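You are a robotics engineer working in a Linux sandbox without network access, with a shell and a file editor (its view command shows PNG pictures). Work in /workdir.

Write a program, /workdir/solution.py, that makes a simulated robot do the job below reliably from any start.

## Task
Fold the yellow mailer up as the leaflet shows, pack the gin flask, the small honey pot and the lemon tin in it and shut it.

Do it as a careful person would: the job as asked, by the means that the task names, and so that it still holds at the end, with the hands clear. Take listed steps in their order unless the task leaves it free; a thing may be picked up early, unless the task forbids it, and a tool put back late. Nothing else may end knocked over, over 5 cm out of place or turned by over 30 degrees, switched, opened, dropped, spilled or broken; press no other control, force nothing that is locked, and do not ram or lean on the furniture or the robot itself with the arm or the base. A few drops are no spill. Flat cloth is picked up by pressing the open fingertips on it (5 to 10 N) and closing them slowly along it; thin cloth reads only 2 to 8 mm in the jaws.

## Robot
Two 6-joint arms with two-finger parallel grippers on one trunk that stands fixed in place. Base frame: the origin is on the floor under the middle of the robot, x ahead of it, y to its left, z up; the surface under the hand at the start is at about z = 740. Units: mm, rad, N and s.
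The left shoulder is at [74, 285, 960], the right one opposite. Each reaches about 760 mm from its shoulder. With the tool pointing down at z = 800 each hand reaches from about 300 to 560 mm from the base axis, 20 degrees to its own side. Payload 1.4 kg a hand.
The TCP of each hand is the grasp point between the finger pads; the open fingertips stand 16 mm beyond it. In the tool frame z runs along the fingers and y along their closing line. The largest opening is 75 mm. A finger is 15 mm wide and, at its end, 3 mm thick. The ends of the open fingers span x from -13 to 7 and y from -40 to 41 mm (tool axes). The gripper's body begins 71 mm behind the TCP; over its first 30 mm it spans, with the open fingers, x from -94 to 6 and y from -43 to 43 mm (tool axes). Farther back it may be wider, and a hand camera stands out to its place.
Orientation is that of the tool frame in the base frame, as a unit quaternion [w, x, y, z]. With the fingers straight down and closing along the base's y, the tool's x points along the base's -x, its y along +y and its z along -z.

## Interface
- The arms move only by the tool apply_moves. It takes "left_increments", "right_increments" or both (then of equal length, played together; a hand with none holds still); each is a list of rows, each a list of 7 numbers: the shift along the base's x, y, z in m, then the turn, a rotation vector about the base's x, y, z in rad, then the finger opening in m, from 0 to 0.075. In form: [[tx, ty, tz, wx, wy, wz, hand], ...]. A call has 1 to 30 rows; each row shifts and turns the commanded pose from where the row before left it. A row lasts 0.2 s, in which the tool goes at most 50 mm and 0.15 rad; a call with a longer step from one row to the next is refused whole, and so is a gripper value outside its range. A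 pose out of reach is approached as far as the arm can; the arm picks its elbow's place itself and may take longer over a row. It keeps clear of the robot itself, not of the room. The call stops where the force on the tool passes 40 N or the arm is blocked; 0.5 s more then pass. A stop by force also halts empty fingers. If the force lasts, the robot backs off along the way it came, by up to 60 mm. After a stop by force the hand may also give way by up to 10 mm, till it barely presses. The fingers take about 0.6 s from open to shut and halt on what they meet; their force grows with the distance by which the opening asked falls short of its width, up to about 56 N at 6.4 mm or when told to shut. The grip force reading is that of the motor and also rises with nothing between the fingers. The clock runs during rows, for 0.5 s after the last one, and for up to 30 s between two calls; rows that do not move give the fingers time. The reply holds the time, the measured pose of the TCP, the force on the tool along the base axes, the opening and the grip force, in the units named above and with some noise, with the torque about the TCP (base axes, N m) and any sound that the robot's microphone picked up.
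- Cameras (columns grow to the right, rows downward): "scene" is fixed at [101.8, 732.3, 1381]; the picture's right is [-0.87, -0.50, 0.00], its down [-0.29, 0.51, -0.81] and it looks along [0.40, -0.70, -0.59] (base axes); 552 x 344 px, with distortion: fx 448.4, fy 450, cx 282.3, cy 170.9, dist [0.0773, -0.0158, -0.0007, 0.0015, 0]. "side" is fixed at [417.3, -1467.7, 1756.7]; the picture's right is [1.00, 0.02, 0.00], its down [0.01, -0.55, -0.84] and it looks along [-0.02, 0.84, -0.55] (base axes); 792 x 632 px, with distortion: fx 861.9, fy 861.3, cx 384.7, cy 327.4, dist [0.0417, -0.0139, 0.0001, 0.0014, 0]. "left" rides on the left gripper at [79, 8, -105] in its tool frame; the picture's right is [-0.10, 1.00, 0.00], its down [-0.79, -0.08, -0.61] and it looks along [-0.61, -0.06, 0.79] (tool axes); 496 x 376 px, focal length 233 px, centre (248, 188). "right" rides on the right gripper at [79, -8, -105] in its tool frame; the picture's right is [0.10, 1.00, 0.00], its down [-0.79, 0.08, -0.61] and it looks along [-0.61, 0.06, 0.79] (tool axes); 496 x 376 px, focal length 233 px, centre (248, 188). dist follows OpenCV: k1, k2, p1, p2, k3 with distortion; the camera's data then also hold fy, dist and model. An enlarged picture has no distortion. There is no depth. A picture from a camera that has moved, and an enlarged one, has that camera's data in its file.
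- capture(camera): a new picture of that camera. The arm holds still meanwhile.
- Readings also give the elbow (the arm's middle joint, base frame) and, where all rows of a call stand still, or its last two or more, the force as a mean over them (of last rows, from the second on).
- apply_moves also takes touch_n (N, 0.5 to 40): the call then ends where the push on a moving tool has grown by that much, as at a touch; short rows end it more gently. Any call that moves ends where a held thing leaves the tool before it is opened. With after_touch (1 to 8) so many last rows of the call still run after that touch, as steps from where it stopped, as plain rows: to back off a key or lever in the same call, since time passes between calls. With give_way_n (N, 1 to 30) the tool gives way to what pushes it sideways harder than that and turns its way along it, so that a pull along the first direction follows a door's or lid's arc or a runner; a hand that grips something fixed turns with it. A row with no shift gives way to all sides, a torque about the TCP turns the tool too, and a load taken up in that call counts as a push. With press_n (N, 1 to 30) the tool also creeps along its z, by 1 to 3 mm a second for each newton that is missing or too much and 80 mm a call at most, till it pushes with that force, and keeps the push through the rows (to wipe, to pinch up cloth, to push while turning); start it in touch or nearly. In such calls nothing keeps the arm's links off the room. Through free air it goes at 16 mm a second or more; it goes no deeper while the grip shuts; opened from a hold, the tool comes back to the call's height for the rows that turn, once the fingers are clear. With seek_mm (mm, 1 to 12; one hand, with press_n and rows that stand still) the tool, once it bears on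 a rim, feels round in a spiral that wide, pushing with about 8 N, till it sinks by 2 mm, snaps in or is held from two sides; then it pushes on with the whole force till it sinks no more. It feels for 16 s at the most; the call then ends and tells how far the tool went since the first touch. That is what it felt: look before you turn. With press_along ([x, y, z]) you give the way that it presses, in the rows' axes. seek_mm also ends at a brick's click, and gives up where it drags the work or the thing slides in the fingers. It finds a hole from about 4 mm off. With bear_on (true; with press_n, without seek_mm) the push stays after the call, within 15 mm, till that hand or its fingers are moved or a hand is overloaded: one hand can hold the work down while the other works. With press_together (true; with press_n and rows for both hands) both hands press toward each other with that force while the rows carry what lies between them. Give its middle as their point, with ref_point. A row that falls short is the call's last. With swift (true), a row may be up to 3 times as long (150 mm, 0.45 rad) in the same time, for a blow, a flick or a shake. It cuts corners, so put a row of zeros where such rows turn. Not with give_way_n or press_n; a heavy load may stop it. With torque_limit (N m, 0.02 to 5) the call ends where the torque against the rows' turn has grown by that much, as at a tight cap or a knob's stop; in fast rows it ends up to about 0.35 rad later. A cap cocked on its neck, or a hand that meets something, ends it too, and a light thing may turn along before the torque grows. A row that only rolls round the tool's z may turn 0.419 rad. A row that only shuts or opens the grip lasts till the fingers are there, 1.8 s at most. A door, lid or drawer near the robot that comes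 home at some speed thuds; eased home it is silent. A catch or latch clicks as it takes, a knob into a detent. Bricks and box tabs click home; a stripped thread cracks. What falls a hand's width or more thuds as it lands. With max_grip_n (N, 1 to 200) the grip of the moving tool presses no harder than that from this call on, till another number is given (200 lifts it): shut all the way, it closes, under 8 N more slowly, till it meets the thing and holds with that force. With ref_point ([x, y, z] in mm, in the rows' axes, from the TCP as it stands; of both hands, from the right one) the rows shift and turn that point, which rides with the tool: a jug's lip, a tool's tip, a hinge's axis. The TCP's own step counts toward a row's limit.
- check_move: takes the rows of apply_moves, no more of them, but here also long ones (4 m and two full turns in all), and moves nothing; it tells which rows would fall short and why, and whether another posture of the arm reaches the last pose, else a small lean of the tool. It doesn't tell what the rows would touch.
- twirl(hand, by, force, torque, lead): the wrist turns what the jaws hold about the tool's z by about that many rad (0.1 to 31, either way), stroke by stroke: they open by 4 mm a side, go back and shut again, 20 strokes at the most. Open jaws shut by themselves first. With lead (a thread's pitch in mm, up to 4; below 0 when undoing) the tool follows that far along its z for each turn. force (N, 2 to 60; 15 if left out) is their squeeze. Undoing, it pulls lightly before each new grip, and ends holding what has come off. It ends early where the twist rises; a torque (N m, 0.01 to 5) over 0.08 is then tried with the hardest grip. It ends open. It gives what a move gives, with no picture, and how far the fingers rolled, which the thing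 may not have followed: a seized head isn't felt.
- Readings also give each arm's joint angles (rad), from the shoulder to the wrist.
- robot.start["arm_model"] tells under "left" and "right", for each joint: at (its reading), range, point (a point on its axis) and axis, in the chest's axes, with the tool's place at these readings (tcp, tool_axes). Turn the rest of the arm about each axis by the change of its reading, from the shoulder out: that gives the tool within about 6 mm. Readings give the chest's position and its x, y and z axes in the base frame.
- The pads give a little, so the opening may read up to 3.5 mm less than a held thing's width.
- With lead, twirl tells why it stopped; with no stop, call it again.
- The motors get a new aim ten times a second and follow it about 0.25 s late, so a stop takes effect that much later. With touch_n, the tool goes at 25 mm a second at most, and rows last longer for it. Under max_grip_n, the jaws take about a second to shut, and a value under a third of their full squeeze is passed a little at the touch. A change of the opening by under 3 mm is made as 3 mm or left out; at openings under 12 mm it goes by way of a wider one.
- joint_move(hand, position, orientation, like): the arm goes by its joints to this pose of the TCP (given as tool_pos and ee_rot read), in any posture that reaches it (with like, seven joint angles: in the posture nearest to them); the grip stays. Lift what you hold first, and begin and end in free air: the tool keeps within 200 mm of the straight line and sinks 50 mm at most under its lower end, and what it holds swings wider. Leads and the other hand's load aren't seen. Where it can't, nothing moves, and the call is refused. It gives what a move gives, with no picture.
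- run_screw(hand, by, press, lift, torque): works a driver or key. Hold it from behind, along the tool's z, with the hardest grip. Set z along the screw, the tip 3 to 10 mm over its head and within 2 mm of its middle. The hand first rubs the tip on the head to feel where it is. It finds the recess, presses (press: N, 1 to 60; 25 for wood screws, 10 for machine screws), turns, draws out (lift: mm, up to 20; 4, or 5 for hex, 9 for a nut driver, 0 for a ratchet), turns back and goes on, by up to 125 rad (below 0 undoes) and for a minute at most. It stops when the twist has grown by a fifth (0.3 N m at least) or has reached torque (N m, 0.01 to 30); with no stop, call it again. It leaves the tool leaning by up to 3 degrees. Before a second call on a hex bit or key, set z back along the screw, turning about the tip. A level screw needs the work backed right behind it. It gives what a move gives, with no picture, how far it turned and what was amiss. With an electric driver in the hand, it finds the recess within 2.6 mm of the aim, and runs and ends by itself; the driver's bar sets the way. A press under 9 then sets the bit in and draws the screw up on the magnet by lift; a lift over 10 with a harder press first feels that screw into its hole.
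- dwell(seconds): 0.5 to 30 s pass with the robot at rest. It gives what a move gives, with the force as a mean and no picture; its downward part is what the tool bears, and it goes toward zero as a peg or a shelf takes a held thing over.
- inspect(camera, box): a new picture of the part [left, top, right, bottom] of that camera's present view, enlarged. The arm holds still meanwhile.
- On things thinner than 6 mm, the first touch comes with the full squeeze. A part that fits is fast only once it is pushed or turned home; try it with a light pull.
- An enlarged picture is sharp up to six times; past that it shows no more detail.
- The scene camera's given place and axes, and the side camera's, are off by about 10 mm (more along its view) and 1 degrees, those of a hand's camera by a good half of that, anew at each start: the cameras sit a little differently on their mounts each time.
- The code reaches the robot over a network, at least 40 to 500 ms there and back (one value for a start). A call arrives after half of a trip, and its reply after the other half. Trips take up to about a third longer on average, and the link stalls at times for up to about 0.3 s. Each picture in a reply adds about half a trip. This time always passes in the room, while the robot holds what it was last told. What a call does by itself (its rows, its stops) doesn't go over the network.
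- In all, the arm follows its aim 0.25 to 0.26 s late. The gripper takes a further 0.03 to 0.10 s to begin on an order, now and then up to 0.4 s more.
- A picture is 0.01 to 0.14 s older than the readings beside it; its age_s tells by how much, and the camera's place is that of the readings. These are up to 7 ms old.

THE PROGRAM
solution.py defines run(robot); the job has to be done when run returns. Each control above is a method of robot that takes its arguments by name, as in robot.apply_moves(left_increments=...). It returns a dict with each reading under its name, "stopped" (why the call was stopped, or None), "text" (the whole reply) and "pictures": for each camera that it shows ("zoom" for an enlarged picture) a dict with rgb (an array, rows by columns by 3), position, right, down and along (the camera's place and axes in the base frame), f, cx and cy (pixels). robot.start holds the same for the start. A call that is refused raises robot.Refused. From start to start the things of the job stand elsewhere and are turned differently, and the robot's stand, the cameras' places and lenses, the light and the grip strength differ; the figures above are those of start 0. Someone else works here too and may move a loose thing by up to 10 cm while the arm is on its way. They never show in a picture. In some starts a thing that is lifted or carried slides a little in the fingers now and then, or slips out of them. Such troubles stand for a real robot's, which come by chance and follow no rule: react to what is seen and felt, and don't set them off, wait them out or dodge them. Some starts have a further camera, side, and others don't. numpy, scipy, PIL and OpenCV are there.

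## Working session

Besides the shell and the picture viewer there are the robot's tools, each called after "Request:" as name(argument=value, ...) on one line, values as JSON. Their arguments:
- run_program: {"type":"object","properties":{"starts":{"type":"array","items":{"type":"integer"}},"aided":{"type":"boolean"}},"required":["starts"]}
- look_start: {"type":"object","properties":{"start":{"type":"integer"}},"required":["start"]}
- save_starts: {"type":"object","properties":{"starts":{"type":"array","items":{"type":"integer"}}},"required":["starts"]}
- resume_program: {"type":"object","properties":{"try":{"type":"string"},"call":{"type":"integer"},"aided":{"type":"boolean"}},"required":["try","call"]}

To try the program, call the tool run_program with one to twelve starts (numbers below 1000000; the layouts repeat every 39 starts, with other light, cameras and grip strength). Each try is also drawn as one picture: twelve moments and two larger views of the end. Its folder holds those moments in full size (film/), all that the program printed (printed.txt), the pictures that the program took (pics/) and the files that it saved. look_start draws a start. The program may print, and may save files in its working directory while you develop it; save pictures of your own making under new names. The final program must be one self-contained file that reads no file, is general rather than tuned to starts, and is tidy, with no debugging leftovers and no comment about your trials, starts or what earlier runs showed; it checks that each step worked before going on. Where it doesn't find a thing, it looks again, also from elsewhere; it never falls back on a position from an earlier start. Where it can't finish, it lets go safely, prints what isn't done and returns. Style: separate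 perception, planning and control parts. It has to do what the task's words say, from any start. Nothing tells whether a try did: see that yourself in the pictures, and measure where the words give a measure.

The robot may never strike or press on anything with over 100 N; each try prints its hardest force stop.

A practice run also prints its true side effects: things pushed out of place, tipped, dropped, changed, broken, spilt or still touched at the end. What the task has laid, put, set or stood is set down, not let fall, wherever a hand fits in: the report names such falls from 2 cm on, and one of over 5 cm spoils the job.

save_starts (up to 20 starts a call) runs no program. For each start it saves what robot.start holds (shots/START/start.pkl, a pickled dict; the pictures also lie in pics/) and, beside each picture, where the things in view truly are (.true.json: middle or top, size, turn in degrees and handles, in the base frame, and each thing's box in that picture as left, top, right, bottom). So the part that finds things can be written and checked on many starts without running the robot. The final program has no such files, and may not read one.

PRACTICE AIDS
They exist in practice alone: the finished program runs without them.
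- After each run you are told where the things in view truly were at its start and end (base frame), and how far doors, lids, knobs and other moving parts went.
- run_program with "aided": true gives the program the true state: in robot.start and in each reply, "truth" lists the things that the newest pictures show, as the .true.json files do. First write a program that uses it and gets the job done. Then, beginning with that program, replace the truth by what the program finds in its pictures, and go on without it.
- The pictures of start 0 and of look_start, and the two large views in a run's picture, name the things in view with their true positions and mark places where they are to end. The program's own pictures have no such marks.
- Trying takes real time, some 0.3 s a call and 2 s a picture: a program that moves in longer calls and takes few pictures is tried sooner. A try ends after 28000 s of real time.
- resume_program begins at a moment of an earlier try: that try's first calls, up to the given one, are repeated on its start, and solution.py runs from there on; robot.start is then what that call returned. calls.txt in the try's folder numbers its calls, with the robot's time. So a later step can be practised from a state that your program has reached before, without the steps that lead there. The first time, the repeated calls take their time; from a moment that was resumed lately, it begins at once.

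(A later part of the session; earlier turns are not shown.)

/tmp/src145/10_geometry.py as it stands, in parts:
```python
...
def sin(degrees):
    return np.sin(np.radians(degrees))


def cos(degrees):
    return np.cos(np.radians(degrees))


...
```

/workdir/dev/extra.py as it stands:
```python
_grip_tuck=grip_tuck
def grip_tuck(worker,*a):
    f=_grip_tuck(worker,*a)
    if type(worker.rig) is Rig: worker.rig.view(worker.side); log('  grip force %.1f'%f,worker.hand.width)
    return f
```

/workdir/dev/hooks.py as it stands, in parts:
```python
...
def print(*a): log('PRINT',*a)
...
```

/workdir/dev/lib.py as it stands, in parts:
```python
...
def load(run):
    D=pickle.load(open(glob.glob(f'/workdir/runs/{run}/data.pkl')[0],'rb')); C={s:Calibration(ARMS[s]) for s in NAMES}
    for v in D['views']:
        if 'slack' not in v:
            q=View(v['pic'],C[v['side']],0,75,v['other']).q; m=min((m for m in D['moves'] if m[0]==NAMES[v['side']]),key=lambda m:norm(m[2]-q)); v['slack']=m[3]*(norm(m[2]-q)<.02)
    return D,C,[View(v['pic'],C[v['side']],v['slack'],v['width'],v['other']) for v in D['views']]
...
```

```bash
cd /workdir && cat src/60_control.py
```

```text
# ======================================================================================
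# Control
# ======================================================================================

class Hand:
    """The state of one arm's control. Its soft joints are led by their friction and the wanted push."""
    STIFFNESS = vec(80, 80, 80, 12, 10, 10) * 1000
    FRICTION = vec(5, 11, 9, 7.5, 7, 5.5) / 1000

    def __init__(self, side, reading):
        self.arm, self.name = ARMS[side], NAMES[side]
        self.calibration = Calibration(self.arm)
        self.lag, self.bias, self.load = self.FRICTION.copy(), np.zeros(6), None
        self.read(reading)
        self.reset(self.width)

    def read(self, reading):
        self.joints = np.array(reading[self.name + '_joint angles'])[Arm.JOINTS]
        self.width = reading[self.name + '_width']
        self.push = np.array(reading[self.name + '_contact_force'])

    def true_joints(self):
        return self.joints + self.calibration.offsets(self.joints) - Calibration.PLAY * self.slack

    def reset(self, width):
        """Take up the arm where it is, as the robot does after a stop."""
        self.command, self.slack, self.bias = self.joints.copy(), np.zeros(6), np.zeros(6)
        self.doubt = 0.6
        self.rebase(width)

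    def rebase(self, width):
        self.q = self.true_joints()
        self.goal = Goal(*self.arm.pose(self.q), width, NO_FORCE)

    def tip(self, at=NO_FORCE):
        place, turn = self.pose()
        return place + turn @ at

    def pose(self):
        return self.arm.pose(self.true_joints())

    def holds(self):
        """Whether the load is still between the fingers."""
        return self.width > self.load.thing.size[1] - 8

    def opening(self, width):
        """How far the fingers stand apart when told this width."""
        return np.maximum(width, self.load.thing.size[1] if self.load else 0)

    def spheres(self, q, width):
        return self.arm.spheres(q, self.opening(width))

    def give(self, direction, at):
        """How many mm the hand gives way per newton along a direction."""
        levers = self.arm.levers(self.q, self.goal.place + self.goal.turn @ at)
        return ((levers @ direction) ** 2 / self.STIFFNESS).sum()

    def commands(self, path, forces):
        """Joint commands that make the arm follow these true joint angles and push with these forces."""
        slack, slacks = self.slack, []
        for step in np.diff(np.vstack([self.q, path]), axis=0):
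            slack = np.clip(slack + step / 0.002, -1, 1)
            slacks.append(slack)
        torque = (self.arm.levers(path) @ forces[..., None])[..., 0]
        readings = path - self.calibration.offsets(path - self.calibration.offsets(path))
        commands = readings + (self.lag + Calibration.PLAY) * slacks + self.bias + torque / self.STIFFNESS
        return np.clip(commands, Arm.LOW + 0.015, Arm.HIGH - 0.015), slack

    def adapt(self):
        """Learn friction and sag from where a free move ended, and after a stop what the robot took for its command."""
        error = np.clip(self.command - self.joints - self.lag * self.slack - self.bias, -0.06, 0.06)
        self.command, self.doubt = self.command - self.doubt * error, self.doubt / (1 + self.doubt)
        error = np.clip(error, -0.012, 0.012)
        self.lag = np.clip(self.lag + 0.07 * error * self.slack, 0.3 * self.FRICTION, 2.2 * self.FRICTION)
        self.bias = self.bias + 0.07 * error


class Rig:
    """Moves the two hands along checked paths and takes pictures with their cameras."""
    ROOM, GAP, SPARE, NEARER = -0.01, -2, 0, (0, 8, 14, 20)

    def __init__(self, robot):
        self.robot, self.world, self.heard, self.hiccups = robot, World(), '', 0
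        self.hands, self.tries = {side: Hand(side, robot.start) for side in NAMES}, collections.Counter()
        self.caution = 0

    def hull(self, side):
        hand = self.hands[side]
        return hand.spheres(hand.q, hand.goal.width)

    def move(self, goals, step=25, hold=0, free=False, **options):
        """Lead the hands through their waypoints, side by side; free says that nothing is touched."""
        goals = {side: way if isinstance(way, list) else [way] for side, way in goals.items()}
        last = {side: self.hands[side].goal for side in goals}
        rows = {side: [] for side in goals}
        for k in range(max(map(len, goals.values()))):
            ahead = {side: way[min(k, len(way) - 1)].after(last[side]) for side, way in goals.items()}
            twist = {side: vector_of(ahead[side].turn @ last[side].turn.T) for side in goals}
            count = max(max(norm(ahead[side].place - last[side].place) / step, norm(twist[side]) / 0.11,
                            norm(ahead[side].force - last[side].force) / 5, 1) for side in goals)
            share = np.linspace(0, 1, int(np.ceil(count)) + 1)[1:]
            for side, (a, b) in ((side, (last[side], ahead[side])) for side in goals):
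                rows[side].append((a.place + share[:, None] * (b.place - a.place),
                                   spin(unit(twist[side]), share * norm(twist[side])) @ a.turn,
                                   np.full(len(share), b.width), a.force + share[:, None] * (b.force - a.force)))
            last = ahead
        plans = {}
        for side, parts in rows.items():
            places, turns, widths, forces = (np.concatenate(part) for part in zip(*parts))
            path, room = ARMS[side].solve(places, turns)
            if room.min() < self.ROOM and room[room.argmin():].min() < room[0] - 1e-3 or room[-1] < self.ROOM:
                raise Infeasible(f'the {NAMES[side]} hand cannot reach')
            plans[side] = path, widths, forces
        self.check(plans)
        self.play(plans, last, hold, free, options)

    def check(self, plans):
        hulls = {side: self.hands[side].spheres(*plans[side][:2]) if side in plans else self.hull(side) for side in NAMES}
        gaps = {'the other arm': arm_gap(hulls[RIGHT], hulls[LEFT]) - 4}
        for side, (path, _, forces) in plans.items():
            commands = self.hands[side].commands(path, forces)[0]
            gaps[f'the robot with its {NAMES[side]} hand'] = body_gap(ARMS[side], commands) - self.SPARE
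            gaps[f'the limit of reach of its {NAMES[side]} hand'] = 100 * (commands[:, 2] - Arm.BEND - 0.22) - self.SPARE / 2
            gaps[f'the counter with its {NAMES[side]} hand'] = counter_gap(hulls[side]) - self.SPARE
            gaps[f'a fixture with its {NAMES[side]} hand'] = clearance(hulls[side], RADII, self.world.fixtures) - 6 - self.SPARE
        for what, gap in gaps.items():
            if gap.min() < min(self.GAP, gap[0] - 1) or gap[-1] < min(self.GAP, gap[0]):
                raise Infeasible('a move would meet ' + what)

    def router(self, side, width):
        hand = self.hands[side]
        return Router(hand.arm, hand.calibration.offsets(hand.q), hand.opening(width), self.world.solids(), self.hull(-side), hand.load)

    def travel(self, side, goal):
        """Bring a hand to a pose through free air, round whatever is in the way."""
        hand = self.hands[side]
        goal = replace(goal, force=NO_FORCE).after(hand.goal)
        end, room = hand.arm.solve(goal.place, goal.turn)
        router = self.router(side, goal.width)
        self.require(room > self.ROOM, f'the {hand.name} hand cannot reach', Infeasible)
        apart = clearance(hand.spheres(end, goal.width), RADII, self.world.fixtures) - 4
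        self.require(router.gaps(end) > self.GAP - 4 and min(apart, body_gap(hand.arm, end - router.offsets)) > self.SPARE,
                     f'the {hand.name} hand has no room', Infeasible)
        stops = self.route(router, hand.q, end)
        if stops is None:
            raise Infeasible(f'the {hand.name} hand finds no free way')
        path = np.vstack([router.line(a, b)[1:] for a, b in zip([hand.q] + stops, stops)])
        self.play({side: (path, np.full(len(path), goal.width), np.zeros((len(path), 3)))}, {side: goal}, 0, True, {})

    def route(self, router, start, end):
        return router.route(start, end)

    def play(self, plans, goals, hold, free, options):
        """Turn joint paths into rows and send them."""
        commands, slacks, rows = {}, {}, []
        for side, (path, widths, forces) in plans.items():
            hand = self.hands[side]
            commands[side], slacks[side] = hand.commands(path, forces)
            places, turns = hand.arm.pose(np.vstack([hand.command, commands[side]]))
            shifts = np.diff(places - TIP * turns[..., 2], axis=0) / 1000
            twists = vector_of(turns[1:] @ np.swapaxes(turns[:-1], 1, 2))
            rows.append(np.column_stack([shifts, twists, np.clip(widths, 0, OPEN) / 1000]))
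        rows = np.stack(rows, 1)
        parts = np.maximum(norm(rows[..., :3]) / 0.049, norm(rows[..., 3:6]) / 0.148).max(1).astype(int) + 1
        rows[..., :6] /= parts[:, None, None]
        rows = np.concatenate([np.repeat(rows, parts, 0)] + [rows[-1:] * np.eye(7)[6]] * hold)
        for first in range(0, len(rows), 30):
            stop = self.send({side: rows[first:first + 30, k].tolist() for k, side in enumerate(plans)}, options)
            if stop:
                return self.play(*self.remainder(stop, plans, goals, free), hold, False, options)
        self.hiccups = 0
        for side, hand in ((side, self.hands[side]) for side in plans):
            hand.command, hand.slack, hand.q, hand.goal = commands[side][-1], slacks[side], plans[side][0][-1], goals[side]
            if free:
                hand.adapt()

    def send(self, rows, options):
        """Send rows; tells what stopped them, if anything did."""
        try:
            reply = self.robot.apply_moves(**{NAMES[side] + '_increments': part for side, part in rows.items()}, **options)
        except self.robot.Refused as refusal:
            raise Setback(f'a move was refused ({refusal})') from refusal
        for hand in self.hands.values():
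            hand.read(reply)
            if f'{hand.name} hand out of reach' in reply['text']:
                hand.doubt = 0.9
        self.heard += ' '.join(line for line in reply['text'].split('\n') if line.startswith('heard'))
        return reply['stopped']

    def remainder(self, stop, plans, goals, free):
        """What is left of a move that was stopped.

        It goes on where card only snapped out of the jaws, and more gently where a wanted push came out too hard.
        """
        snapped = 'held thing' in stop and not any(hand.load for hand in self.hands.values())
        pressed = 'force' in stop and not free and any(norm(goals.get(side, hand.goal).force) > 4 for side, hand in self.hands.items())
        count, share = max(len(path) for path, _, _ in plans.values()), 0.7 if pressed else 1
        plans, goals = dict(plans), dict(goals)
        for side, hand in self.hands.items():
            q, goal = hand.q, goals.get(side, hand.goal)
            hand.reset(goal.width)
            if side not in plans:
                q, goal = (hand.q, replace(hand.goal, force=goal.force)) if pressed else (q, goal)
                plans[side] = [np.array([part] * count) for part in (q, goal.width, goal.force)]
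            goals[side] = replace(goal, force=share * goal.force)
        self.hiccups += 1
        if self.hiccups > 3 - pressed or not (snapped or pressed):
            raise Setback(stop.split(' (the readings')[0])
        done = sum(norm(plans[side][0] - hand.q) for side, hand in self.hands.items()).argmin()
        return {side: (path[done:], widths[done:], share * forces[done:]) for side, (path, widths, forces) in plans.items()}, goals

    def settle(self, side, tolerance=1.8):
        """Repeat the last free waypoint until the hand stands on it."""
        hand = self.hands[side]
        for _ in range(3):
            error = norm(hand.tip() - hand.goal.place)
            if error < tolerance:
                return
            if error > 25:
                raise Setback(f'the {hand.name} hand is held up')
            hand.q, hand.doubt = hand.true_joints(), max(hand.doubt, 0.4 * (error > 4))
            self.move({side: Goal()}, free=True)

    def view(self, side, picture=None):
        """What a hand's camera sees now."""
        hand, other = self.hands[side], self.hands[-side]
        picture = picture or self.robot.capture(camera=hand.name)['pictures'][hand.name]
        q = other.true_joints()
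        joints = other.arm.chain(q)[2]
        limbs = np.vstack([np.linspace(joints[k], joints[k + 1], 7) for k in (1, 2)])
        spheres = [np.c_[other.arm.spheres(q, other.width), RADII], np.insert(limbs, 3, 45, 1)]
        if hand.load:
            spheres.append(hand.load.spheres(*hand.pose()))
        return View(picture, hand.calibration, hand.slack, hand.width, np.vstack(spheres))

    def look(self, side, unsure, shift=3., free=False):
        """Bring what is known of the mailer up to date; unsure gives the creases that may be far off.

        A free hand that sees the mailer well refines its calibration too.
        """
        mailer, hand, view = self.world.mailer, self.hands[side], self.view(side)
        doubt = {**doubts(mailer, shift), **unsure}
        fit = Fit(mailer, doubt, [view])
        self.require(fit.found > min(0.35 * fit.expected, 20 + 0.16 * fit.expected) or fit.expected < 25, 'the mailer is not as expected')
        if free and fit.quality > 0.7 and fit.found > 40:
            before = hand.true_joints()
            fit = Fit(mailer, doubt, [view], learn=True)
            fit.teach()
            hand.q = hand.q + hand.true_joints() - before
            hand.goal = Goal(*hand.arm.pose(hand.q)).after(hand.goal)
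        self.world.mailer = fit.mailer

    def pose(self, side):
        """Where a hand truly is."""
        return self.hands[side].pose()

    def expect(self, mailer):
        self.world.mailer = mailer

    def confirm(self, condition):
        return condition

    def require(self, condition, complaint, kind=Setback):
        if not (condition if kind is Infeasible else self.confirm(condition)):
            raise kind(complaint)

    def spot(self, side, name):
        """Look closely at a thing that a hand is about to take; tells how far it is from where it was."""
        world, view = self.world, self.view(side)
        thing, colours = world.things.pop(name), Colours(view, world)
        found = polish(thing, [colours])
        if norm(found.foot - thing.foot) > 8 or colours.match(found)[0] < 0.5:
            found = find_things(world.unpacked(), [view], world).get(name)
        self.require(found and norm(found.foot - thing.foot) < 140, f'the {name} is not where it was')
        world.things[name] = found
        return norm(found.foot - thing.foot)

    def keep_clear(self, side, goals, blocks, fingers=True):
        """Make sure that at these waypoints the arm touches none of the blocks, with its fingers or apart from them."""
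        hand = self.hands[side]
        goals = [goal.after(hand.goal) for goal in goals]
        q, _ = hand.arm.solve(np.array([goal.place for goal in goals]), np.array([goal.turn for goal in goals]))
        parts = fingers | ~FINGER
        gaps = clearance(hand.spheres(q, [goal.width for goal in goals])[:, parts], RADII[parts], blocks)
        self.require(gaps.min() > self.GAP + self.SPARE / 3, 'the hand has no room', Infeasible)


class Rehearsal(Rig):
    """Goes through a skill without moving, to learn whether it can be done and what room it takes.

    Margins are wider for a pose that the mailer has yet to be slid to.
    """
    MARGINS, NEARER = ((0.035, 3), (0.05, 6), (0.07, 10)), (0, 10)

    def __init__(self, rig, pose=None, things=(), caution=2):
        world = rig.world
        self.world = replace(world, mailer=world.mailer.at(*(world.mailer.pose if pose is None else pose)), packed=dict(world.packed),
                             things={name: thing for name, thing in world.things.items() if name in things})
        self.hands, self.heard, self.trace = {side: copy.copy(hand) for side, hand in rig.hands.items()}, '', []
        self.ROOM, self.SPARE = self.MARGINS[rig.caution % 3 if pose is None else caution]
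        self.expect(self.world.mailer)
        for side, hand in self.hands.items() if pose is not None else ():
            hand.goal = resting(side)
            hand.q = hand.arm.solve(hand.goal.place, hand.goal.turn)[0]

    def passes(self, skill):
        try:
            skill(self)
        except Infeasible:
            return False
        return True

    def swept(self):
        """Spheres round all that came low over the counter: x, y, z, radius."""
        parts = [np.insert(part.rim(), 3, 8, 1) if isinstance(part, Mailer) else part for part in self.trace]
        spheres = np.vstack(parts)
        return spheres[spheres[:, 2] - spheres[:, 3] < TABLE + 60]

    def route(self, router, start, end):
        return [end]

    def travel(self, side, goal):
        count = len(self.trace)
        super().travel(side, goal)
        self.trace[count] = self.trace[count][-len(RADII):]

    def play(self, plans, goals, hold, free, options):
        for side, (path, widths, _) in plans.items():
            hand = self.hands[side]
            hand.q, hand.goal = path[-1], goals[side]
            centres = hand.spheres(path, widths).reshape(-1, 3)
            self.trace.append(np.column_stack([centres, np.tile(RADII, len(path))]))

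    def expect(self, mailer):
        self.world.mailer = mailer
        self.trace.append(mailer)

    def pose(self, side):
        return self.hands[side].goal.place, self.hands[side].goal.turn

    def settle(self, side, tolerance=None):
        pass

    def look(self, side, unsure, shift=None, free=None):
        pass

    def spot(self, side, name):
        return 0

    def confirm(self, condition):
        return True


class Stance:
    """One hand at one end of the mailer.

    Skills are written in the mailer's frame, for its right end. A stance mirrors them to the
    left end, and with flip from front to back.
    """

    def __init__(self, rig, side, end=None, flip=1):
        self.rig, self.side, self.end, self.flip, self.hand = rig, side, end or side, flip, rig.hands[side]
        self.handed = vec(1, self.end * flip, 1)

    @property
    def frame(self):
        return self.rig.world.mailer.turn * [self.end, self.flip, 1]

    @property
    def now(self):
        """The hand's last waypoint."""
        goal, frame = self.hand.goal, self.frame
        return Goal((goal.place - self.rig.world.mailer.centre) @ frame, frame.T @ goal.turn * self.handed, goal.width)

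    def lag(self):
        """The way from the hand to its last waypoint."""
        return (self.hand.goal.place - self.rig.pose(self.side)[0]) @ self.frame

    def outward(self, goal):
        """A waypoint of this stance in the base frame."""
        frame, centre = self.frame, self.rig.world.mailer.centre
        maps = dict(place=lambda v: centre + frame @ v, turn=lambda v: frame @ v * self.handed,
                    force=lambda v: frame @ v, at=lambda v: v * self.handed)
        return replace(goal, **{key: f(getattr(goal, key)) for key, f in maps.items() if getattr(goal, key) is not None})

    def crease(self, name):
        if self.flip < 0:
            name = name.replace('front', 'back') if 'front' in name else name.replace('back', 'front')
        return name if name in PANELS else name + ENDS[self.end]

    def angle(self, name):
        return self.rig.world.mailer.angles[self.crease(name)]

    def expect(self, angles):
        self.rig.expect(self.rig.world.mailer.bent({self.crease(name): angle for name, angle in angles.items()}))

    def look(self, unsure=(), shift=3., free=False):
        self.rig.look(self.side, {self.crease(name): doubt for name, doubt in dict(unsure).items()}, shift, free)

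    def move(self, *goals, **options):
        self.rig.move({self.side: [self.outward(goal) for goal in goals]}, **options)

    def travel(self, goal):
        self.rig.travel(self.side, self.outward(goal))

    def approach(self, aim, unsure=(), shift=3., exact=True):
        """Travel to the waypoint that aim() gives and look; if exact, stand where it then is."""
        self.stand_off(self.travel, aim())
        self.look(unsure, shift, free=True)
        if exact:
            self.stand_off(partial(self.move, free=True), aim())
            self.rig.settle(self.side)

    def stand_off(self, go, goal):
        """Go to a waypoint short of the work; where there is no room for that, stand a little nearer to it."""
        for nearer in self.rig.NEARER[:-1]:
            with contextlib.suppress(Infeasible):
                return go(goal.back(-nearer))
        return go(goal.back(-self.rig.NEARER[-1]))

    def pinch(self, low, high, what):
        """Shut the fingers and make sure by their opening that they hold something."""
        self.move(Goal(width=0), hold=3, max_grip_n=200)
        self.rig.require(low < self.hand.width < high, f'the fingers missed {what}')

    def release(self, width, distance):
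        self.move(Goal(width=width, force=NO_FORCE), hold=2)
        self.stand_off(self.move, self.now.back(distance))

    def keep_clear(self, goals, panels, fingers=True):
        blocks = [block for block in self.rig.world.mailer.blocks() if block.name.startswith(panels)]
        self.rig.keep_clear(self.side, [self.outward(goal) for goal in goals], blocks, fingers)

    def follow(self, steps, force=0., most=16., within=np.inf):
        """Push through waypoints, each with its direction, as hard as it takes to keep up with them.

        The last one is repeated a few times while the hand is not within so many mm of it.
        """
        for count, (goal, direction) in enumerate(steps + steps[-1:] * 3, 1):
            self.move(replace(goal, force=force * direction), step=6)
            force = np.clip(force + 0.8 * self.shortfall(goal, direction), 0, most)
            if count >= len(steps) and self.lag() @ direction < within:
                break
        return force

    def shortfall(self, goal, direction):
        """How much more push along a direction it would have taken to get to this waypoint."""
        at = NO_FORCE if goal.at is None else goal.at * self.handed
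        lag = (self.outward(goal).place - self.hand.tip(at)) @ self.frame @ direction
        return lag / self.hand.give(self.frame @ direction, at)


def together(rig, moves, **options):
    """Move both hands at once; moves gives the waypoints for each stance."""
    rig.move({stance.side: [stance.outward(goal) for goal in goals] for stance, goals in moves.items()}, **options)
```

```bash
cd /workdir && for s in 168 192; do echo == $s; awk '/DO lock_first/{c++} c==1' runs/146_start$s/log.txt | grep -E "roll_side|squeeze_|heard|STOP|stop" | head -44 | cut -c1-200; done
```

```text
== 168
  263 v62 look roll_side r q0.88/99 d[-0.3 -0.4 -0. ] tip[0.9 1.1 0. ] err[0.2 0.  1.3] 
271 STOP in row 3 (right hand): the held thing left the tool; the commanded  [] squeeze_side:2244<roll_side:2232<lock_first_side:2267
  . 272 squeeze_ r 83,2,22 lag 0,-2,-2 w26.5 l -92,31,14 lag 1,4,4 w2.0  tR=88 iR=73
  . 272 squeeze_ r 83,2,22 lag 0,-2,-2 w26.5 
273 STOP in row 2 (right hand): the held thing left the tool; the commanded  [] squeeze_side:2245<roll_side:2232<lock_first_side:2267
  . 274 squeeze_ r 92,-1,19 lag -2,1,1 w14.2 l -88,33,16 lag -2,1,3 w2.0  tR=70 iR=109
  . 274 squeeze_ r 92,-1,19 lag -2,1,1 w14.2 
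  . 275 squeeze_ r 92,1,20 lag -2,-1,1 w9.2  tR=68 iR=112
  . 276 squeeze_ r 92,1,20 lag -2,-1,0 w9.7 
  . 277 squeeze_ r 92,0,18 lag -2,0,2 w9.9 
  . 278 squeeze_ r 92,-1,17 lag -2,2,3 w9.9  tR=70 iR=110
  . 279 squeeze_ r 93,-2,12 lag -3,2,8 w10.1  tR=72 iR=108
  . 280 squeeze_ r 94,-5,6 lag -4,5,14 w10.3 
  . 281 squeeze_ r 91,-0,10 lag -1,0,10 w8.8 
  . 282 squeeze_ r 91,-5,10 lag -2,5,10 w25.7  iR=101
  . 283 squeeze_ r 87,-6,14 lag -3,6,6 w25.9  iR=95
284 STOP in row 2 (right hand): the held thing left the tool; the commanded  [] squeeze_side:2245<roll_side:2232<lock_first_side:2267
  . 285 squeeze_ r 92,-4,16 lag -2,4,4 w12.6 l -90,32,15 lag -1,2,3 w2.0  iR=109
  . 285 squeeze_ r 92,-4,16 lag -2,4,4 w12.6 
  . 286 squeeze_ r 89,-2,18 lag 1,2,2 w8.6 box -1,3,-0 tR=68 iR=112 oL=2
  . 287 squeeze_ r 89,-2,18 lag 1,2,2 w9.2 
  . 288 squeeze_ r 89,-4,17 lag 0,4,4 w9.2 
  . 289 squeeze_ r 90,-5,13 lag 0,5,7 w9.5  feL=88
  . 290 squeeze_ r 91,-7,12 lag -1,7,8 w9.5  tR=70 iR=110
  . 291 squeeze_ r 93,-9,10 lag -3,10,10 w9.4  tR=72 iR=109
  . 292 squeeze_ r 89,-2,17 lag 1,2,4 w8.6 
  . 293 squeeze_ r 87,0,20 lag 3,-0,1 w25.7 box -1,1,-0 iR=98
  . 294 squeeze_ r 84,1,20 lag -0,-1,-1 w25.7  iR=93
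295 STOP in row 2 (right hand): the held thing left the tool; the commanded  [] squeeze_side:2245<roll_side:2232<lock_first_side:2267
  . 296 squeeze_ r 90,1,20 lag -0,-1,0 w13.3 l -90,32,15 lag 0,2,3 w2.0  feR=91 tR=69 iR=108
  . 296 squeeze_ r 90,1,20 lag -0,-1,0 w13.3 
  . 297 squeeze_ r 90,1,22 lag -1,-1,-2 w8.8  tR=66 iR=114 feL=90
  . 298 squeeze_ r 90,1,22 lag -1,-1,-2 w9.2 
  . 299 squeeze_ r 91,-1,20 lag -1,1,0 w9.4 
  . 300 squeeze_ r 91,-2,18 lag -1,2,2 w9.5 
  . 301 squeeze_ r 93,-5,16 lag -3,5,5 w9.5  tR=68 iR=112
  . 302 squeeze_ r 96,-8,11 lag -6,8,10 w9.5  tR=72 iR=108
  . 303 squeeze_ r 90,1,20 lag -1,-1,-0 w8.8 
  . 304 squeeze_ r 89,-2,21 lag 1,2,-0 w25.9  feR=89 tR=69 iR=100
  . 305 squeeze_ r 86,-1,19 lag -2,1,1 w25.9  oR=89 tR=72 iR=93
306 STOP in row 2 (right hand): the held thing left the tool; the commanded  [] squeeze_side:2245<roll_side:2232<lock_first_side:2267
  . 307 squeeze_ r 91,-1,19 lag -1,1,1 w12.4 l -89,33,16 lag -1,1,2 w2.0  oR=90 tR=70 iR=109
  . 307 squeeze_ r 91,-1,19 lag -1,1,1 w12.4 
  . 308 squeeze_ r 91,-1,22 lag -1,1,-1 w8.6  tR=68 iR=112
== 192
  292 v70 look roll_side r q0.94/113 d[-0.3  0.1 -0.1] tip[0.7 0.2 0.3] err[0.2 0.9 1.8] tR=54/48
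  . 300 squeeze_ r 84,3,25 lag -1,-3,-6 w25.7  iR=61
301 STOP in row 2 (right hand): the held thing left the tool; the commanded  [] squeeze_side:2245<roll_side:2232<lock_first_side:2267
  . 302 squeeze_ r 90,5,26 lag -0,-5,-5 w13.3 l -92,32,15 lag 0,2,3 w2.0 box -1,1,-1 tR=69 iR=108
  . 302 squeeze_ r 90,5,26 lag -0,-5,-5 w13.3 
  . 303 squeeze_ r 90,6,26 lag -1,-5,-6 w9.4  iR=110
  . 304 squeeze_ r 91,5,25 lag -1,-5,-5 w9.9  tR=71
  . 305 squeeze_ r 91,4,24 lag -1,-3,-3 w10.0 
306 heard: click, click
  . 306 squeeze_ r 92,3,22 lag -2,-3,-2 w10.0  tR=80 iR=101
  . 307 squeeze_ r 90,5,25 lag -0,-5,-4 w9.4 
  . 308 squeeze_ r 91,-2,19 lag -1,2,2 w26.4 
  345 v76 look roll_side l q0.89/151 d[ 0.1 -0.1  0. ] tip[-0.1  0.   0.2] err[ 1.2 -2.2 -1.4] 
  . 353 squeeze_ l -81,3,29 lag -2,-3,-9 w24.5 box 1,3,1 iL=60
354 STOP in row 2 (left hand): the held thing left the tool; the commanded p [] squeeze_side:2245<roll_side:2232<lock_second_side:2282
355 heard: click, click
  . 355 squeeze_ l -88,1,21 lag -1,-1,-1 w14.3 r 95,-9,36 lag -3,-2,0 w8.7 box 3,2,1 feL=90 tL=81 iL=99
  . 355 squeeze_ l -88,1,21 lag -1,-1,-1 w14.3 
  . 356 squeeze_ l -87,2,22 lag -3,-2,-2 w9.2 
  . 357 squeeze_ l -87,2,22 lag -3,-2,-2 w9.5 
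  . 358 squeeze_ l -87,2,22 lag -3,-2,-2 w9.0 
  . 359 squeeze_ l -88,-1,20 lag -2,1,-0 w26.0 
```

```bash
cd /workdir && awk '/DO lock_first/{c++} c==1' runs/146_start168/log.txt | sed -n '/  \. 308 /,$p' | head -24 | cut -c1-170; echo; for s in 190 167; do echo == $s; grep -E "squeeze_|heard" runs/146_start$s/log.txt | grep -E "tR|iR|heard" | head -24 | sed 's/ l -.*w[0-9.]* //' | cut -c1-110; done; cat dev/wrap.py | head -120
```

```text
  . 308 squeeze_ r 91,-1,22 lag -1,1,-1 w8.6  tR=68 iR=112
  . 309 squeeze_ r 90,-1,22 lag -1,1,-1 w9.4 
  . 310 squeeze_ r 91,-3,20 lag -1,3,1 w9.5 
  . 311 squeeze_ r 91,-4,18 lag -1,4,3 w9.7  tR=69 iR=111
  . 312 squeeze_ r 93,-7,15 lag -3,7,5 w9.7  tR=72 iR=108
  . 313 squeeze_ r 93,-7,11 lag -3,7,9 w10.1 
  . 314 squeeze_ r 90,-3,16 lag -1,3,5 w8.6 
  . 315 squeeze_ r 90,-4,16 lag -0,4,4 w25.6 box -0,-1,-2
PRINT Setback while trying to lock the first side: the tabs did not click.
   at ['lock_first_side:2267', 'roll_side:2232', 'require:1671'] front=89 back=88 feR=90 beR=90 oR=90 tR=71 iR=108 feL=90 beL=82 tL=17 iL=3
 327 v64 STOCK q0.96 [393.  -1. -88.] err[ 0.3 -1.7 -0. ] iR=57/108 tL=22/17 | front=82 back=82 feR=90 beR=90 oR=90 tR=71 iR=108 feL=90 beL=83 tL=17 iL=3 

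== 190
  . 355 squeeze_ r 85,4,26 lag -2,-4,-6 w25.1  iR=77
  . 358 squeeze_ r 90,5,26 lag -0,-5,-6 w14.3 tR=69 iR=106
  . 359 squeeze_ r 91,6,26 lag -1,-6,-6 w9.5  iR=112
  . 362 squeeze_ r 91,4,22 lag -1,-4,-2 w10.4  tR=74 iR=106
  . 364 squeeze_ r 92,-3,5 lag -2,3,15 w10.3  tR=77 iR=104
  . 366 squeeze_ r 93,-4,9 lag -4,4,11 w25.9  beR=90 tR=75
  . 369 squeeze_ r 90,-3,17 lag -0,3,3 w8.9  iR=107
  . 374 squeeze_ r 92,-10,9 lag -2,11,11 w9.3  iR=105
  . 379 squeeze_ r 90,-1,19 lag 0,1,1 w9.0  iR=107
  . 384 squeeze_ r 93,-11,7 lag -3,11,13 w9.2  iR=105
  . 389 squeeze_ r 89,-0,20 lag 0,0,-0 w9.1  iR=106
== 167
  . 303 squeeze_ r 85,3,25 lag -1,-3,-5 w26.2  tR=85 iR=76
  . 305 squeeze_ r 90,4,24 lag -0,-4,-4 w13.2 feR=92 tR=68 iR=107
  . 306 squeeze_ r 91,5,24 lag -1,-5,-4 w9.0 box -0,-3,-1 feR=90 tR=67 iR=113
  . 309 squeeze_ r 91,2,20 lag -2,-2,-0 w9.9  tR=75 iR=105
  . 321 squeeze_ r 93,-10,9 lag -3,10,11 w9.9  tR=78 iR=102
  . 323 squeeze_ r 92,-3,15 lag -3,3,5 w25.5  tR=76
  . 326 squeeze_ r 89,-1,20 lag 1,1,1 w8.8  iR=105
   at ['lock_first_side:2267', 'roll_side:2232', '<genexpr>:2232', 'squeeze_side:2250'] front=90 back=83 feR=9


# ---- development wrapper (not part of the final program) ----
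import pickle, time, traceback, os, sys
np.set_printoptions(precision=1, suppress=True, linewidth=220)
exec(open('/workdir/dev/hooks.py').read())
```

```bash
cd /workdir && cat > dev/tab.py <<'E'
import pickle,glob,sys,numpy as np
for d in sorted(sum((glob.glob(f'/workdir/runs/{r}') for r in sys.argv[1:]),[])):
    V=pickle.load(open(d+'/data.pkl','rb'))['views']; out=[]
    for m in 'RL':
        seen=[]
        for v in V:
            T=v.get('T')
            if not T: continue
            a=T[3]; o,t,i=(a[k+m] for k in('outer','top','inner'))
            if o>80 and i>85:
                r=np.radians(np.cumsum([o,t,i])); x=93.3+np.dot([58,6.9,58.8],np.cos(r)); z=np.dot([58,6.9,58.8],np.sin(r))
                s=f'{o:.1f}/{t:.1f}/{i:.1f} x{x:.2f} z{z:.2f}'
                if not seen: seen.append(s)
                last=s
        if seen: out.append(m+' '+seen[0]+' .. '+last)
    print(d[-8:],' | '.join(out))
E
python3 dev/tab.py '146_start*' '147_*'
```

```text
start156 R 89.6/80.2/98.9 x85.58 z0.44 .. 89.6/82.7/96.6 x85.74 z0.13 | L 89.6/79.3/99.9 x85.70 z0.54 .. 89.6/81.1/98.1 x85.66 z0.33
start157 R 89.6/79.4/99.7 x85.60 z0.53 .. 89.6/82.0/97.2 x85.65 z0.22 | L 89.6/79.8/99.3 x85.59 z0.48 .. 89.6/81.2/98.0 x85.66 z0.31
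start158 R 89.6/79.4/99.7 x85.60 z0.53 .. 89.6/81.4/97.9 x85.76 z0.29 | L 89.6/79.5/99.6 x85.60 z0.52 .. 89.6/80.7/98.5 x85.67 z0.37
start161 R 89.6/80.2/99.0 x85.68 z0.43 .. 89.6/82.1/97.1 x85.65 z0.21 | L 89.6/79.2/100.0 x85.70 z0.55 .. 89.6/80.2/99.0 x85.68 z0.43
start163 R 89.6/79.6/99.6 x85.70 z0.50 .. 89.6/80.7/98.5 x85.67 z0.37 | L 89.6/80.7/98.5 x85.67 z0.37 .. 89.5/83.7/95.6 x85.72 z0.03
start164 R 89.6/80.9/98.3 x85.67 z0.35 .. 89.6/83.5/95.7 x85.62 z0.04 | L 89.6/79.6/99.6 x85.70 z0.50 .. 89.6/80.5/98.7 x85.68 z0.40
start165 R 89.6/79.2/100.0 x85.70 z0.55 .. 89.6/79.6/99.6 x85.70 z0.50 | L 89.6/79.1/100.0 x85.60 z0.57 .. 89.6/80.3/98.9 x85.68 z0.42
start166 R 89.6/79.2/100.0 x85.70 z0.55 .. 89.6/80.5/98.7 x85.68 z0.40 | L 89.6/79.7/99.5 x85.69 z0.49 .. 89.6/80.3/98.9 x85.68 z0.42
start167 R 89.7/75.4/103.7 x85.70 z0.99 .. 89.6/74.3/104.7 x85.64 z1.13
start168 R 89.8/71.0/108.0 x85.75 z1.48 .. 89.8/70.9/108.0 x85.66 z1.50
start190 R 89.7/73.3/105.7 x85.67 z1.23 .. 89.7/73.2/105.8 x85.67 z1.24
start192 R 89.6/79.3/99.9 x85.70 z0.54 .. 89.6/81.5/97.7 x85.66 z0.28 | L 89.6/80.6/98.6 x85.67 z0.39 .. 89.6/82.1/97.1 x85.65 z0.21
start168 R 89.8/71.0/108.0 x85.75 z1.48 .. 89.8/69.7/108.5 x84.99 z1.65
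```

```bash
cd /workdir && ls runs/147_start168 runs/147_start168/film | head -40; grep -vE "^   at" runs/147_start168/log.txt | head -50 | cut -c1-190; sed -n '/^def facing/,/^def /p' src/50_plan.py
```

```text
runs/147_start168:
calls.txt
data.pkl
film
film.png
log.txt
pics
printed.txt
s327.pkl
s351.pkl
solution.py

runs/147_start168/film:
00_0s.png
01_28s.png
02_57s.png
03_100s.png
04_138s.png
05_179s.png
06_225s.png
07_291s.png
08_363s.png
09_515s.png
10_640s.png
11_768s.png
RESUME /workdir/runs/146_start168/s327.pkl 0.0000
327 DO press_side s=1 y=90 0.0s
  330 v0 look press_side r q0.35/218 d[ 1.1  7.6 -0.8] tip[0. 0. 0.] err[ 1.4  5.9 -0.8] front=46/82 back=48/82
  . 333 press_si r 73,1,58 lag -0,-1,-2 w23.9 box -1,-6,1 front=82.1 back=82.1 lid=-0.5 feR=89.5 beR=89.5 oR=89.8 tR=70.8 iR=108.1 feL=90.0 beL=83.1 oL=0.4 tL=16.8 iL=2.8
  . 334 bear_dow r 74,-0,56 lag -1,0,-0 w23.8  tR=69.6 iR=108.9
  . 335 bear_dow r 75,-0,55 lag -2,0,1 w23.8 
  . 336 bear_dow r 76,-1,54 lag -3,1,2 w23.8  tR=69.9 iR=108.6
  . 337 bear_dow r 78,-5,50 lag -5,5,6 w23.8 
  . 338 bear_dow r 78,-6,48 lag -6,6,8 w23.8 
  . 339 bear_dow r 79,-6,48 lag -6,6,9 w23.8  tR=70.4 iR=108.0
  . 340 bear_dow r 72,0,57 lag 1,-0,-1 w23.9  tR=69.8 iR=108.5
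  . 341 press_si r 72,1,88 lag 0,-1,-3 w23.9 
PRINT Setback while trying to press a side home: the tabs did not click.
 351 v2 STOCK q0.94 [393.  -2. -87.] err[ 0.5 -1.5  0. ] tuck=5/-0 tR=57/70 tL=22/17 | front=82 back=82 feR=90 beR=90 oR=90 tR=70 iR=108 feL=90 beL=83 tL=17 iL=3 
351 DO press_side s=1 y=90 0.0s
  354 v3 look press_side r q0.92/172 d[0.6 1.  0.4] tip[-0.2 -0.   0.2] err[ 1.1 -0.6  0.4] tuck=5/-0
  . 357 press_si r 73,-0,57 lag -0,0,-1 w24.1 box -1,1,-0
  . 358 bear_dow r 73,-0,56 lag -1,0,-0 w24.1 
  . 359 bear_dow r 73,-1,55 lag -1,1,1 w24.1 
  . 360 bear_dow r 75,-2,54 lag -3,2,2 w24.1  tR=70.2 iR=108.0
  . 361 bear_dow r 76,-5,51 lag -4,5,5 w24.1 
  . 362 bear_dow r 77,-7,47 lag -4,7,9 w24.1  iR=107.6
  . 363 bear_dow r 78,-7,47 lag -5,7,9 w24.1  tR=70.6
  . 364 bear_dow r 72,-1,57 lag 1,1,-1 w24.1  tR=69.8 iR=108.1
  . 365 press_si r 72,0,88 lag 0,-0,-3 w24.1 
PRINT Setback while trying to press a side home: the tabs did not click.
END calls 365 cpu 1 clock 768.3
def facing(yaw=0, pitch=0, roll=0):
    """As tool, for a hand that faces the lid."""
    return tool(yaw + 90, pitch, roll)


def leaning(pitch, roll):
```

```bash
cd /workdir && cat dev/hooks.py | cut -c1-260; sed -n '/^def on_inner_wall/,/^def on_front/p;/^def outer_tip_at/,/^def /p' src/50_plan.py
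```

```text
exec(open('/workdir/dev/truth.py').read())
LOG=[None]; DATA={'views':[],'moves':[],'fits':[]}; DEV={'tf':None}
OPT=eval(open('/workdir/dev/opt.py').read())
def log(*a):
    if LOG[0] is None: LOG[0]=open('log.txt','w')
    print_(*a,file=LOG[0],flush=True)
import builtins; print_=builtins.print
def print(*a): log('PRINT',*a)
class Spy:
    def __init__(s,r): s.r=r; s.start=r.start; s.Refused=r.Refused; s.last=r.start; s.n=0; s.truth={}; s.fresh={}; s.note(r.start)
    def note(s,r): s.fresh={t['name']:t for t in r.get('truth',[])}; s.truth.update(s.fresh)
    def __getattr__(s,k):
        def f(**kw):
            s.n+=1; r=getattr(s.r,k)(**kw); s.last=r; s.note(r)
            if r.get('stopped') or 'short by' in r['text']: log(s.n,'STOP',(r['stopped'] or '')[8:75],[l[l.rfind('('):] for l in r['text'].split('\n') if 'short by' in l][:1],caller()); DATA['moves'].append((r['text'],r['left_joint angles'],r['right_joint angl
            for l in r['text'].split('\n'):
                if l.startswith('heard'): log(s.n,l)
            return r
        return f
def caller():
    return '<'.join(f'{f.name}:{f.lineno}' for f in traceback.extract_stack()[::-1] if f.name in globals() and f.name not in('caller','run','view','look','log','together','play','_run') and f.name[0]!='<')[:70]
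def ab(n): return {'front ear':'fe','back ear':'be','outer':'o','top':'t','inner':'i','wing':'w'}.get(n[:-1],n[:-1])+n[-1]
def truth_now(spy):
    T=spy.truth
    if 'yellow mailer' not in T or DEV['tf'] is None: return None
    M=true_mailer(T); F=spy.fresh; num=0j
    for n,t in F.items():
        if n in SHORT and PANELS[SHORT[n]][0]=='base': num+=complex(t['pivot'][0]-M.x,t['pivot'][1]-M.y)*complex(*PANELS[SHORT[n]][1][:2]).conjugate()
    if abs(num): M.yaw+=0.5*wrap(np.degrees(np.angle(num))-M.yaw)
    p=DEV['tf'](M.centre); return M.at(p[0],p[1],M.yaw+DEV['dy'])
def compare(rig,tol=5):
    T=truth_now(rig.robot); M=rig.world.mailer
    if T is None: return ''
    fresh={SHORT[n] for n in rig.robot.fresh if n in SHORT}
    return 'err%s '%np.r_[T.local(M.centre)[:2],wrap(M.yaw-T.yaw)]+' '.join(f'{ab(n)}={M.angles[n]:.0f}/{T.angles[n]:.0f}' for n in CREASES if n in fresh and abs(M.angles[n]-T.angles[n])>tol)
def state(rig,names=None):
    T=truth_now(rig.robot)
    if T is None: T=rig.world.mailer
    return ' '.join(f'{ab(n)}={a:.0f}' for n,a in T.angles.items() if (abs(a)>2.5 if names is None else ab(n) in names))
def cheat(rig):
    T=truth_now(rig.robot)
    if T is not None and OPT.get('cheat'):
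        rig.world.mailer.angles.update({SHORT[n]:t['now'] for n,t in rig.robot.fresh.items() if n in SHORT})
        if OPT['cheat']>1: rig.world.mailer=rig.world.mailer.at(*T.pose)
_view=Rig.view
def view(s,side,picture=None):
    picture=picture or s.robot.capture(camera=NAMES[side])['pictures'][NAMES[side]]
    v=_view(s,side,picture); T=truth_now(s.robot); M=s.world.mailer
    pic={k:(cv2.imencode('.png',a)[1] if k=='rgb' else a) for k,a in picture.items()}
    DATA['views'].append(dict(side=side,pic=pic,width=v.width,slack=s.hands[side].slack.copy(),other=v.obstacles,T=T and (*T.pose,T.angles),M=M and (*M.pose,dict(M.angles)),
        things={n:(t.x,t.y,t.yaw,t.floor) for n,t in s.world.things.items()},tt={n:(*DEV['tf'](s.robot.truth[t]['centre']),s.robot.truth[t]['yaw']+90+DEV['dy'],s.robot.truth[t].get('tilt')) for n,t in TN.items() if T and t in s.robot.truth},
        cal=s.hands[side].calibration.value.copy(),n=s.robot.n,who=caller())); return v
Rig.view=view
_Fit=Fit.__init__
def fit_init(s,*a,**k): _Fit(s,*a,**k); DEV['fit']=s
Fit.__init__=fit_init
_look=Rig.look
def look(s,side,unsure,shift=3.,free=False):
    before=s.world.mailer; tip=s.hands[side].tip()
    try: _look(s,side,unsure,shift,free)
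    finally:
        f=DEV['fit']; log(f"  {s.robot.n} v{len(DATA['views'])-1} look {caller().split('<')[0].split(':')[0][:10]} {NAMES[side][0]} q{f.quality:.2f}/{f.expected} d{np.r_[before.local(f.mailer.centre)[:2],wrap(f.mailer.yaw-before.yaw)]} tip{(s.hands[side].tip()
Rig.look=look
_play=Rig.play
def play(s,plans,goals,hold,free,options):
    _play(s,plans,goals,hold,free,options); st=[f for f in traceback.extract_stack()[::-1] if f.name in globals() and f.name not in('play','together')]
    DATA.setdefault('cmd',[]).extend((s.robot.n,k,free,h.command.copy(),h.joints.copy(),h.push,s.robot.last[h.name+'_wrist_torque'],h.goal.force,h.goal.place-h.tip(),st[0].name) for k,h in s.hands.items() if k in plans)
    if any(f.name==OPT.get('stop') for f in st): raise Enough
    if (st[0].name in OPT.get('trace',()) or st[0].name=='follow' and st[1].name in OPT.get('trace',())) and not free:
        M=s.world.mailer; T=truth_now(s.robot) or M; old=DEV.setdefault('ang',{}); ch={n:a for n,a in T.angles.items() if abs(a-old.get(n,0))>=OPT.get('fine',1.5)}; old.update(ch)
        box=np.r_[M.local(T.centre)[:2],wrap(T.yaw-M.yaw)]; mv=norm(box-old.get('box',0))>2
        if mv: old['box']=box
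        I=lambda v:','.join('%.0f'%a for a in v)
        log('  .',s.robot.n,st[0].name[:8],*[f"{NAMES[k][0]} {I(M.local(s.hands[k].tip()))} lag {I((s.hands[k].goal.place-s.hands[k].tip())@M.turn)} w{s.hands[k].width:.1f}" for k in plans],'box '+I(box) if mv else '',*[f'{ab(n)}={a:.{int("fine" in OPT)}f}' fo
        if OPT.get('shot')==s.robot.n: pass
Rig.play=play
_calibrate=calibrate
def calibrate(m,views):
    m=_calibrate(m,views); spy=DEV['spy']
    if m and 'yellow mailer' in spy.truth:
        T=true_mailer(spy.truth,True); DEV['frame']=(m.centre,T.centre,m.yaw-T.yaw); frame()
    return m
def frame():
    a,b,dy=DEV['frame']; DEV['dy']=dy; DEV['tf']=lambda p:a+about(Z,dy)@(vec(*p)-b)
def describe(k): return k.func.__name__+' '+' '.join(f'{a[0]}={np.round(b[-1]) if a=="poses" else np.round([b.x,b.y]) if a=="target" else np.round(b) if isinstance(b,(tuple,float)) else b}' for a,b in k.keywords.items())
def save(rig):
    w=rig.world; d=dict(mailer=(*w.mailer.pose,w.mailer.angles,w.mailer.locked),things=[vars(t) for t in w.things.values()],fixtures=[vars(b) for b in w.fixtures],counter=w.counter,done=w.packed,frame=DEV.get('frame'),truth=rig.robot.truth,
        hands={s:({k:v for k,v in vars(h).items() if k not in('arm','calibration','goal')},vars(h.goal),(h.calibration.value,h.calibration.information)) for s,h in rig.hands.items()},base=DEV.get('base',0))
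    pickle.dump(d,open(f's{rig.robot.n}.pkl','wb')); DATA['world']=d
def restore(rig,f):
    d=pickle.load(open(f,'rb')); rig.world=World(Mailer(*d['mailer']),{t['name']:Thing(**t) for t in d['things']},[Block(**b) for b in d['fixtures']],d['counter'],d['done'])
    if len(d['mailer'])==4: rig.world.mailer.locked=tuple(e for e,m in ENDS.items() if d['mailer'][3]['top'+m]+d['mailer'][3]['inner'+m]>160)
    for s,(a,g,c) in d['hands'].items(): h=rig.hands[s]; vars(h).update(a); h.goal=Goal(**g); h.calibration.value,h.calibration.information=c
    rig.robot.truth={**d['truth'],**rig.robot.truth}
    if d['frame']: DEV['frame']=d['frame']; frame()
class Enough(BaseException): pass
_plan=plan
def plan(rig,work):
    save(rig); t=time.process_time()
    if work.name==OPT.get('until') or DEV.get('setbacks',0)>=OPT.get('setbacks',99): raise Enough
    k=_plan(rig,work); log(f'{rig.robot.n} DO',describe(k),'%.1fs'%(time.process_time()-t)); return k
_survey=survey
def survey(rig):
    if rig.robot.start['clock']>5:
        import glob
        def off(f):
            try: d=pickle.load(open(f,'rb'))
            except Exception: return 9
            return sum(norm(d['hands'][k][0]['joints']-rig.hands[k].joints) for k in NAMES)
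        f=min([f for r in OPT['resume'] for f in glob.glob(f'/workdir/runs/{r}*/s*.pkl')],key=off); log('RESUME',f,'%.4f'%off(f))
        restore(rig,f); rig.robot.n=int(f.split('/s')[-1][:-4])
    else:
        _survey(rig); w=rig.world; log(rig.robot.n,'SURVEY',w.mailer.pose,vec(*w.counter),[(b.centre-b.turn@b.half)[:2] for b in w.fixtures[2:]],things(rig))
def things(rig):
    T=rig.robot.truth
    return ' '.join(f"{n}:{t.foot[:2].round()}"+(f"e{norm((t.foot-DEV['tf'](T[TN[n]]['centre']))[:2]):.0f}" if DEV['tf'] and TN[n] in T else '') for n,t in rig.world.things.items())
def inbox(rig):
    T=truth_now(rig.robot); U=rig.robot.truth
    return ' '.join(f"{n}{T.local(DEV['tf'](U[TN[n]]['centre'])).round()}"+(f"y{wrap(U[TN[n]]['yaw']+90+DEV['dy']-T.yaw):.0f}" if n=='flask' else '')+('' if TN[n] in rig.robot.fresh else '?') for n in rig.world.packed) if T else ''
_take_stock=take_stock
def take_stock(rig):
    _take_stock(rig); f=DEV['fit']; log(f" {rig.robot.n} v{len(DATA['views'])-1} STOCK q{f.quality:.2f}",rig.world.mailer.pose.round(),compare(rig),'|',state(rig,None if len(rig.world.mailer.locked)<2 else ('lid','tuck','wR','wL')),inbox(rig)); cheat(rig)
_let_go=let_go
def let_go(rig):
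    DEV['setbacks']=DEV.get('setbacks',0)+1; log('   at',[f'{f.name}:{f.lineno}' for f in traceback.extract_tb(sys.exc_info()[2])][1:5],state(rig))
    if DEV['setbacks']>=OPT.get('setbacks',99) and OPT.get('freeze'): raise Enough
    _let_go(rig)
if OPT.get("extra"): exec(open("/workdir/dev/extra.py").read())
_run=run
def run(robot):
    t=time.process_time(); spy=DEV['spy']=Spy(robot)
    try: _run(spy)
    except Enough: pass
    except Exception: log(traceback.format_exc()[-1500:])
    log('END calls',spy.n,'cpu %.0f'%(time.process_time()-t),'clock',spy.last.get('clock')); pickle.dump(DATA,open('data.pkl','wb'))
def on_inner_wall(outer, top, inner, radius, gap=CARD / 2):
    return outside_of('innerR', {'outerR': outer, 'topR': top, 'innerR': inner}, (158.2 + radius, 0), gap)


def outer_tip_at(place, roll, width, **rest):
def outer_tip_at(place, roll, width, **rest):
    """The outer finger's lowest corner at a place beside the middle of a side wall."""
    """The outer finger's lowest corner at a place beside the middle of a side wall."""
    return Goal(np.asarray(place) - 4 * Y, leaning(35, roll), width, at=(5, -width / 2, 0), **rest)
    return Goal(np.asarray(place) - 4 * Y, leaning(35, roll), width, at=(5, -width / 2, 0), **rest)




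def astride_wall(outer, inner, **rest):
def astride_wall(outer, inner, **rest):
    """The outer fingertip at one place and the inner one at another."""
    span = inner - np.asarray(outer)
    return outer_tip_at(outer, bearing(-span[0], span[2]), norm(span), **rest)



def on_wing(fold, lid=0, twist=None, at=(100, 176), slant=62, **rest):
    """A pinch on a wing, from above and outside; twist is the fold that the hand is turned for, if another."""
    def pinch(angle):
        return on_panel('wingR', {'back': 90, 'lid': lid, 'wingR': angle}, (*at, 0),
                        (-sin(slant), -cos(slant)), (cos(slant), -sin(slant)), **rest)

    return replace(pinch(fold), turn=pinch(fold if twist is None else twist).turn)


def round_flap(fold, radius):
    """A fingertip's place on the outer face of a flap of the lid: beyond its crease, and ahead of the lid."""
    return max(-28, radius * cos(fold) + CARD / 2 * sin(fold)), radius * sin(fold) - CARD / 2 * cos(fold) + 3 * max(0, -cos(fold))


def round_wing(fold, lid, behind, **rest):
    """One fingertip on the outer face of a folding wing, and the other so far behind the lid."""
    beyond, ahead = round_flap(fold, 34)
    return on_panel('lid', {'back': 90, 'lid': lid}, (82 + beyond, 172, (ahead - behind) / 2),
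                    (-sin(66), -cos(66)), (cos(66), -sin(66)), width=ahead + behind, **rest)


def on_tuck(fold, lid, twist=None, **rest):
    """A pinch on the tuck flap, as on_wing."""
    def pinch(angle):
        return on_panel('tuck', {'back': 90, 'lid': lid, 'tuck': angle}, (38, 248, 0),
                        (-cos(70), -sin(70)), (sin(70), -cos(70)), **rest)

    return replace(pinch(fold), turn=pinch(fold if twist is None else twist).turn)


def behind_lid(lid, along, gap, slant, tilt, width, **rest):
    """The rear fingertip just off the lid's outer face; the fingers slant toward its middle and tilt away from its plane."""
    angles = {'back': 90, 'lid': lid}
    attitude = about(X, lid + 90 - tilt) @ axes(vec(-sin(slant), -cos(slant), 0), vec(cos(slant), -sin(slant), 0))
    return Goal(outside_of('lid', angles, (0, along), gap)[0], attitude, width, at=(5, -width / 2, 0), **rest)


def round_tuck(fold, lid, behind, slant, tilt, **rest):
    """One fingertip on the outer face of the folding tuck flap, and the other so far behind the lid."""
    beyond, ahead = round_flap(fold, 39)
    width = (ahead + behind) / cos(tilt)
    return behind_lid(lid, 216.7 + beyond - width * sin(tilt), behind, slant, tilt, width, **rest)


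def hold_tuck(lid, slant, tilt, **rest):
    """The tuck flap folded well past square, between a fingertip and the lid."""
    return behind_lid(lid, 200 - 36.4 * sin(tilt), CARD / 2, slant, tilt, 36.4, **rest)


def on_lid(lid, gap=CARD / 2, weight=0., x=30):
    """Shut fingers on the lid near its front edge, bearing down on it."""
    place, _ = outside_of('lid', {'back': 90, 'lid': lid}, (x, 192), gap + 3 * cos(lid))
    return Goal(place, facing(90, 35), 0, -weight * Z, 4 * X)
```

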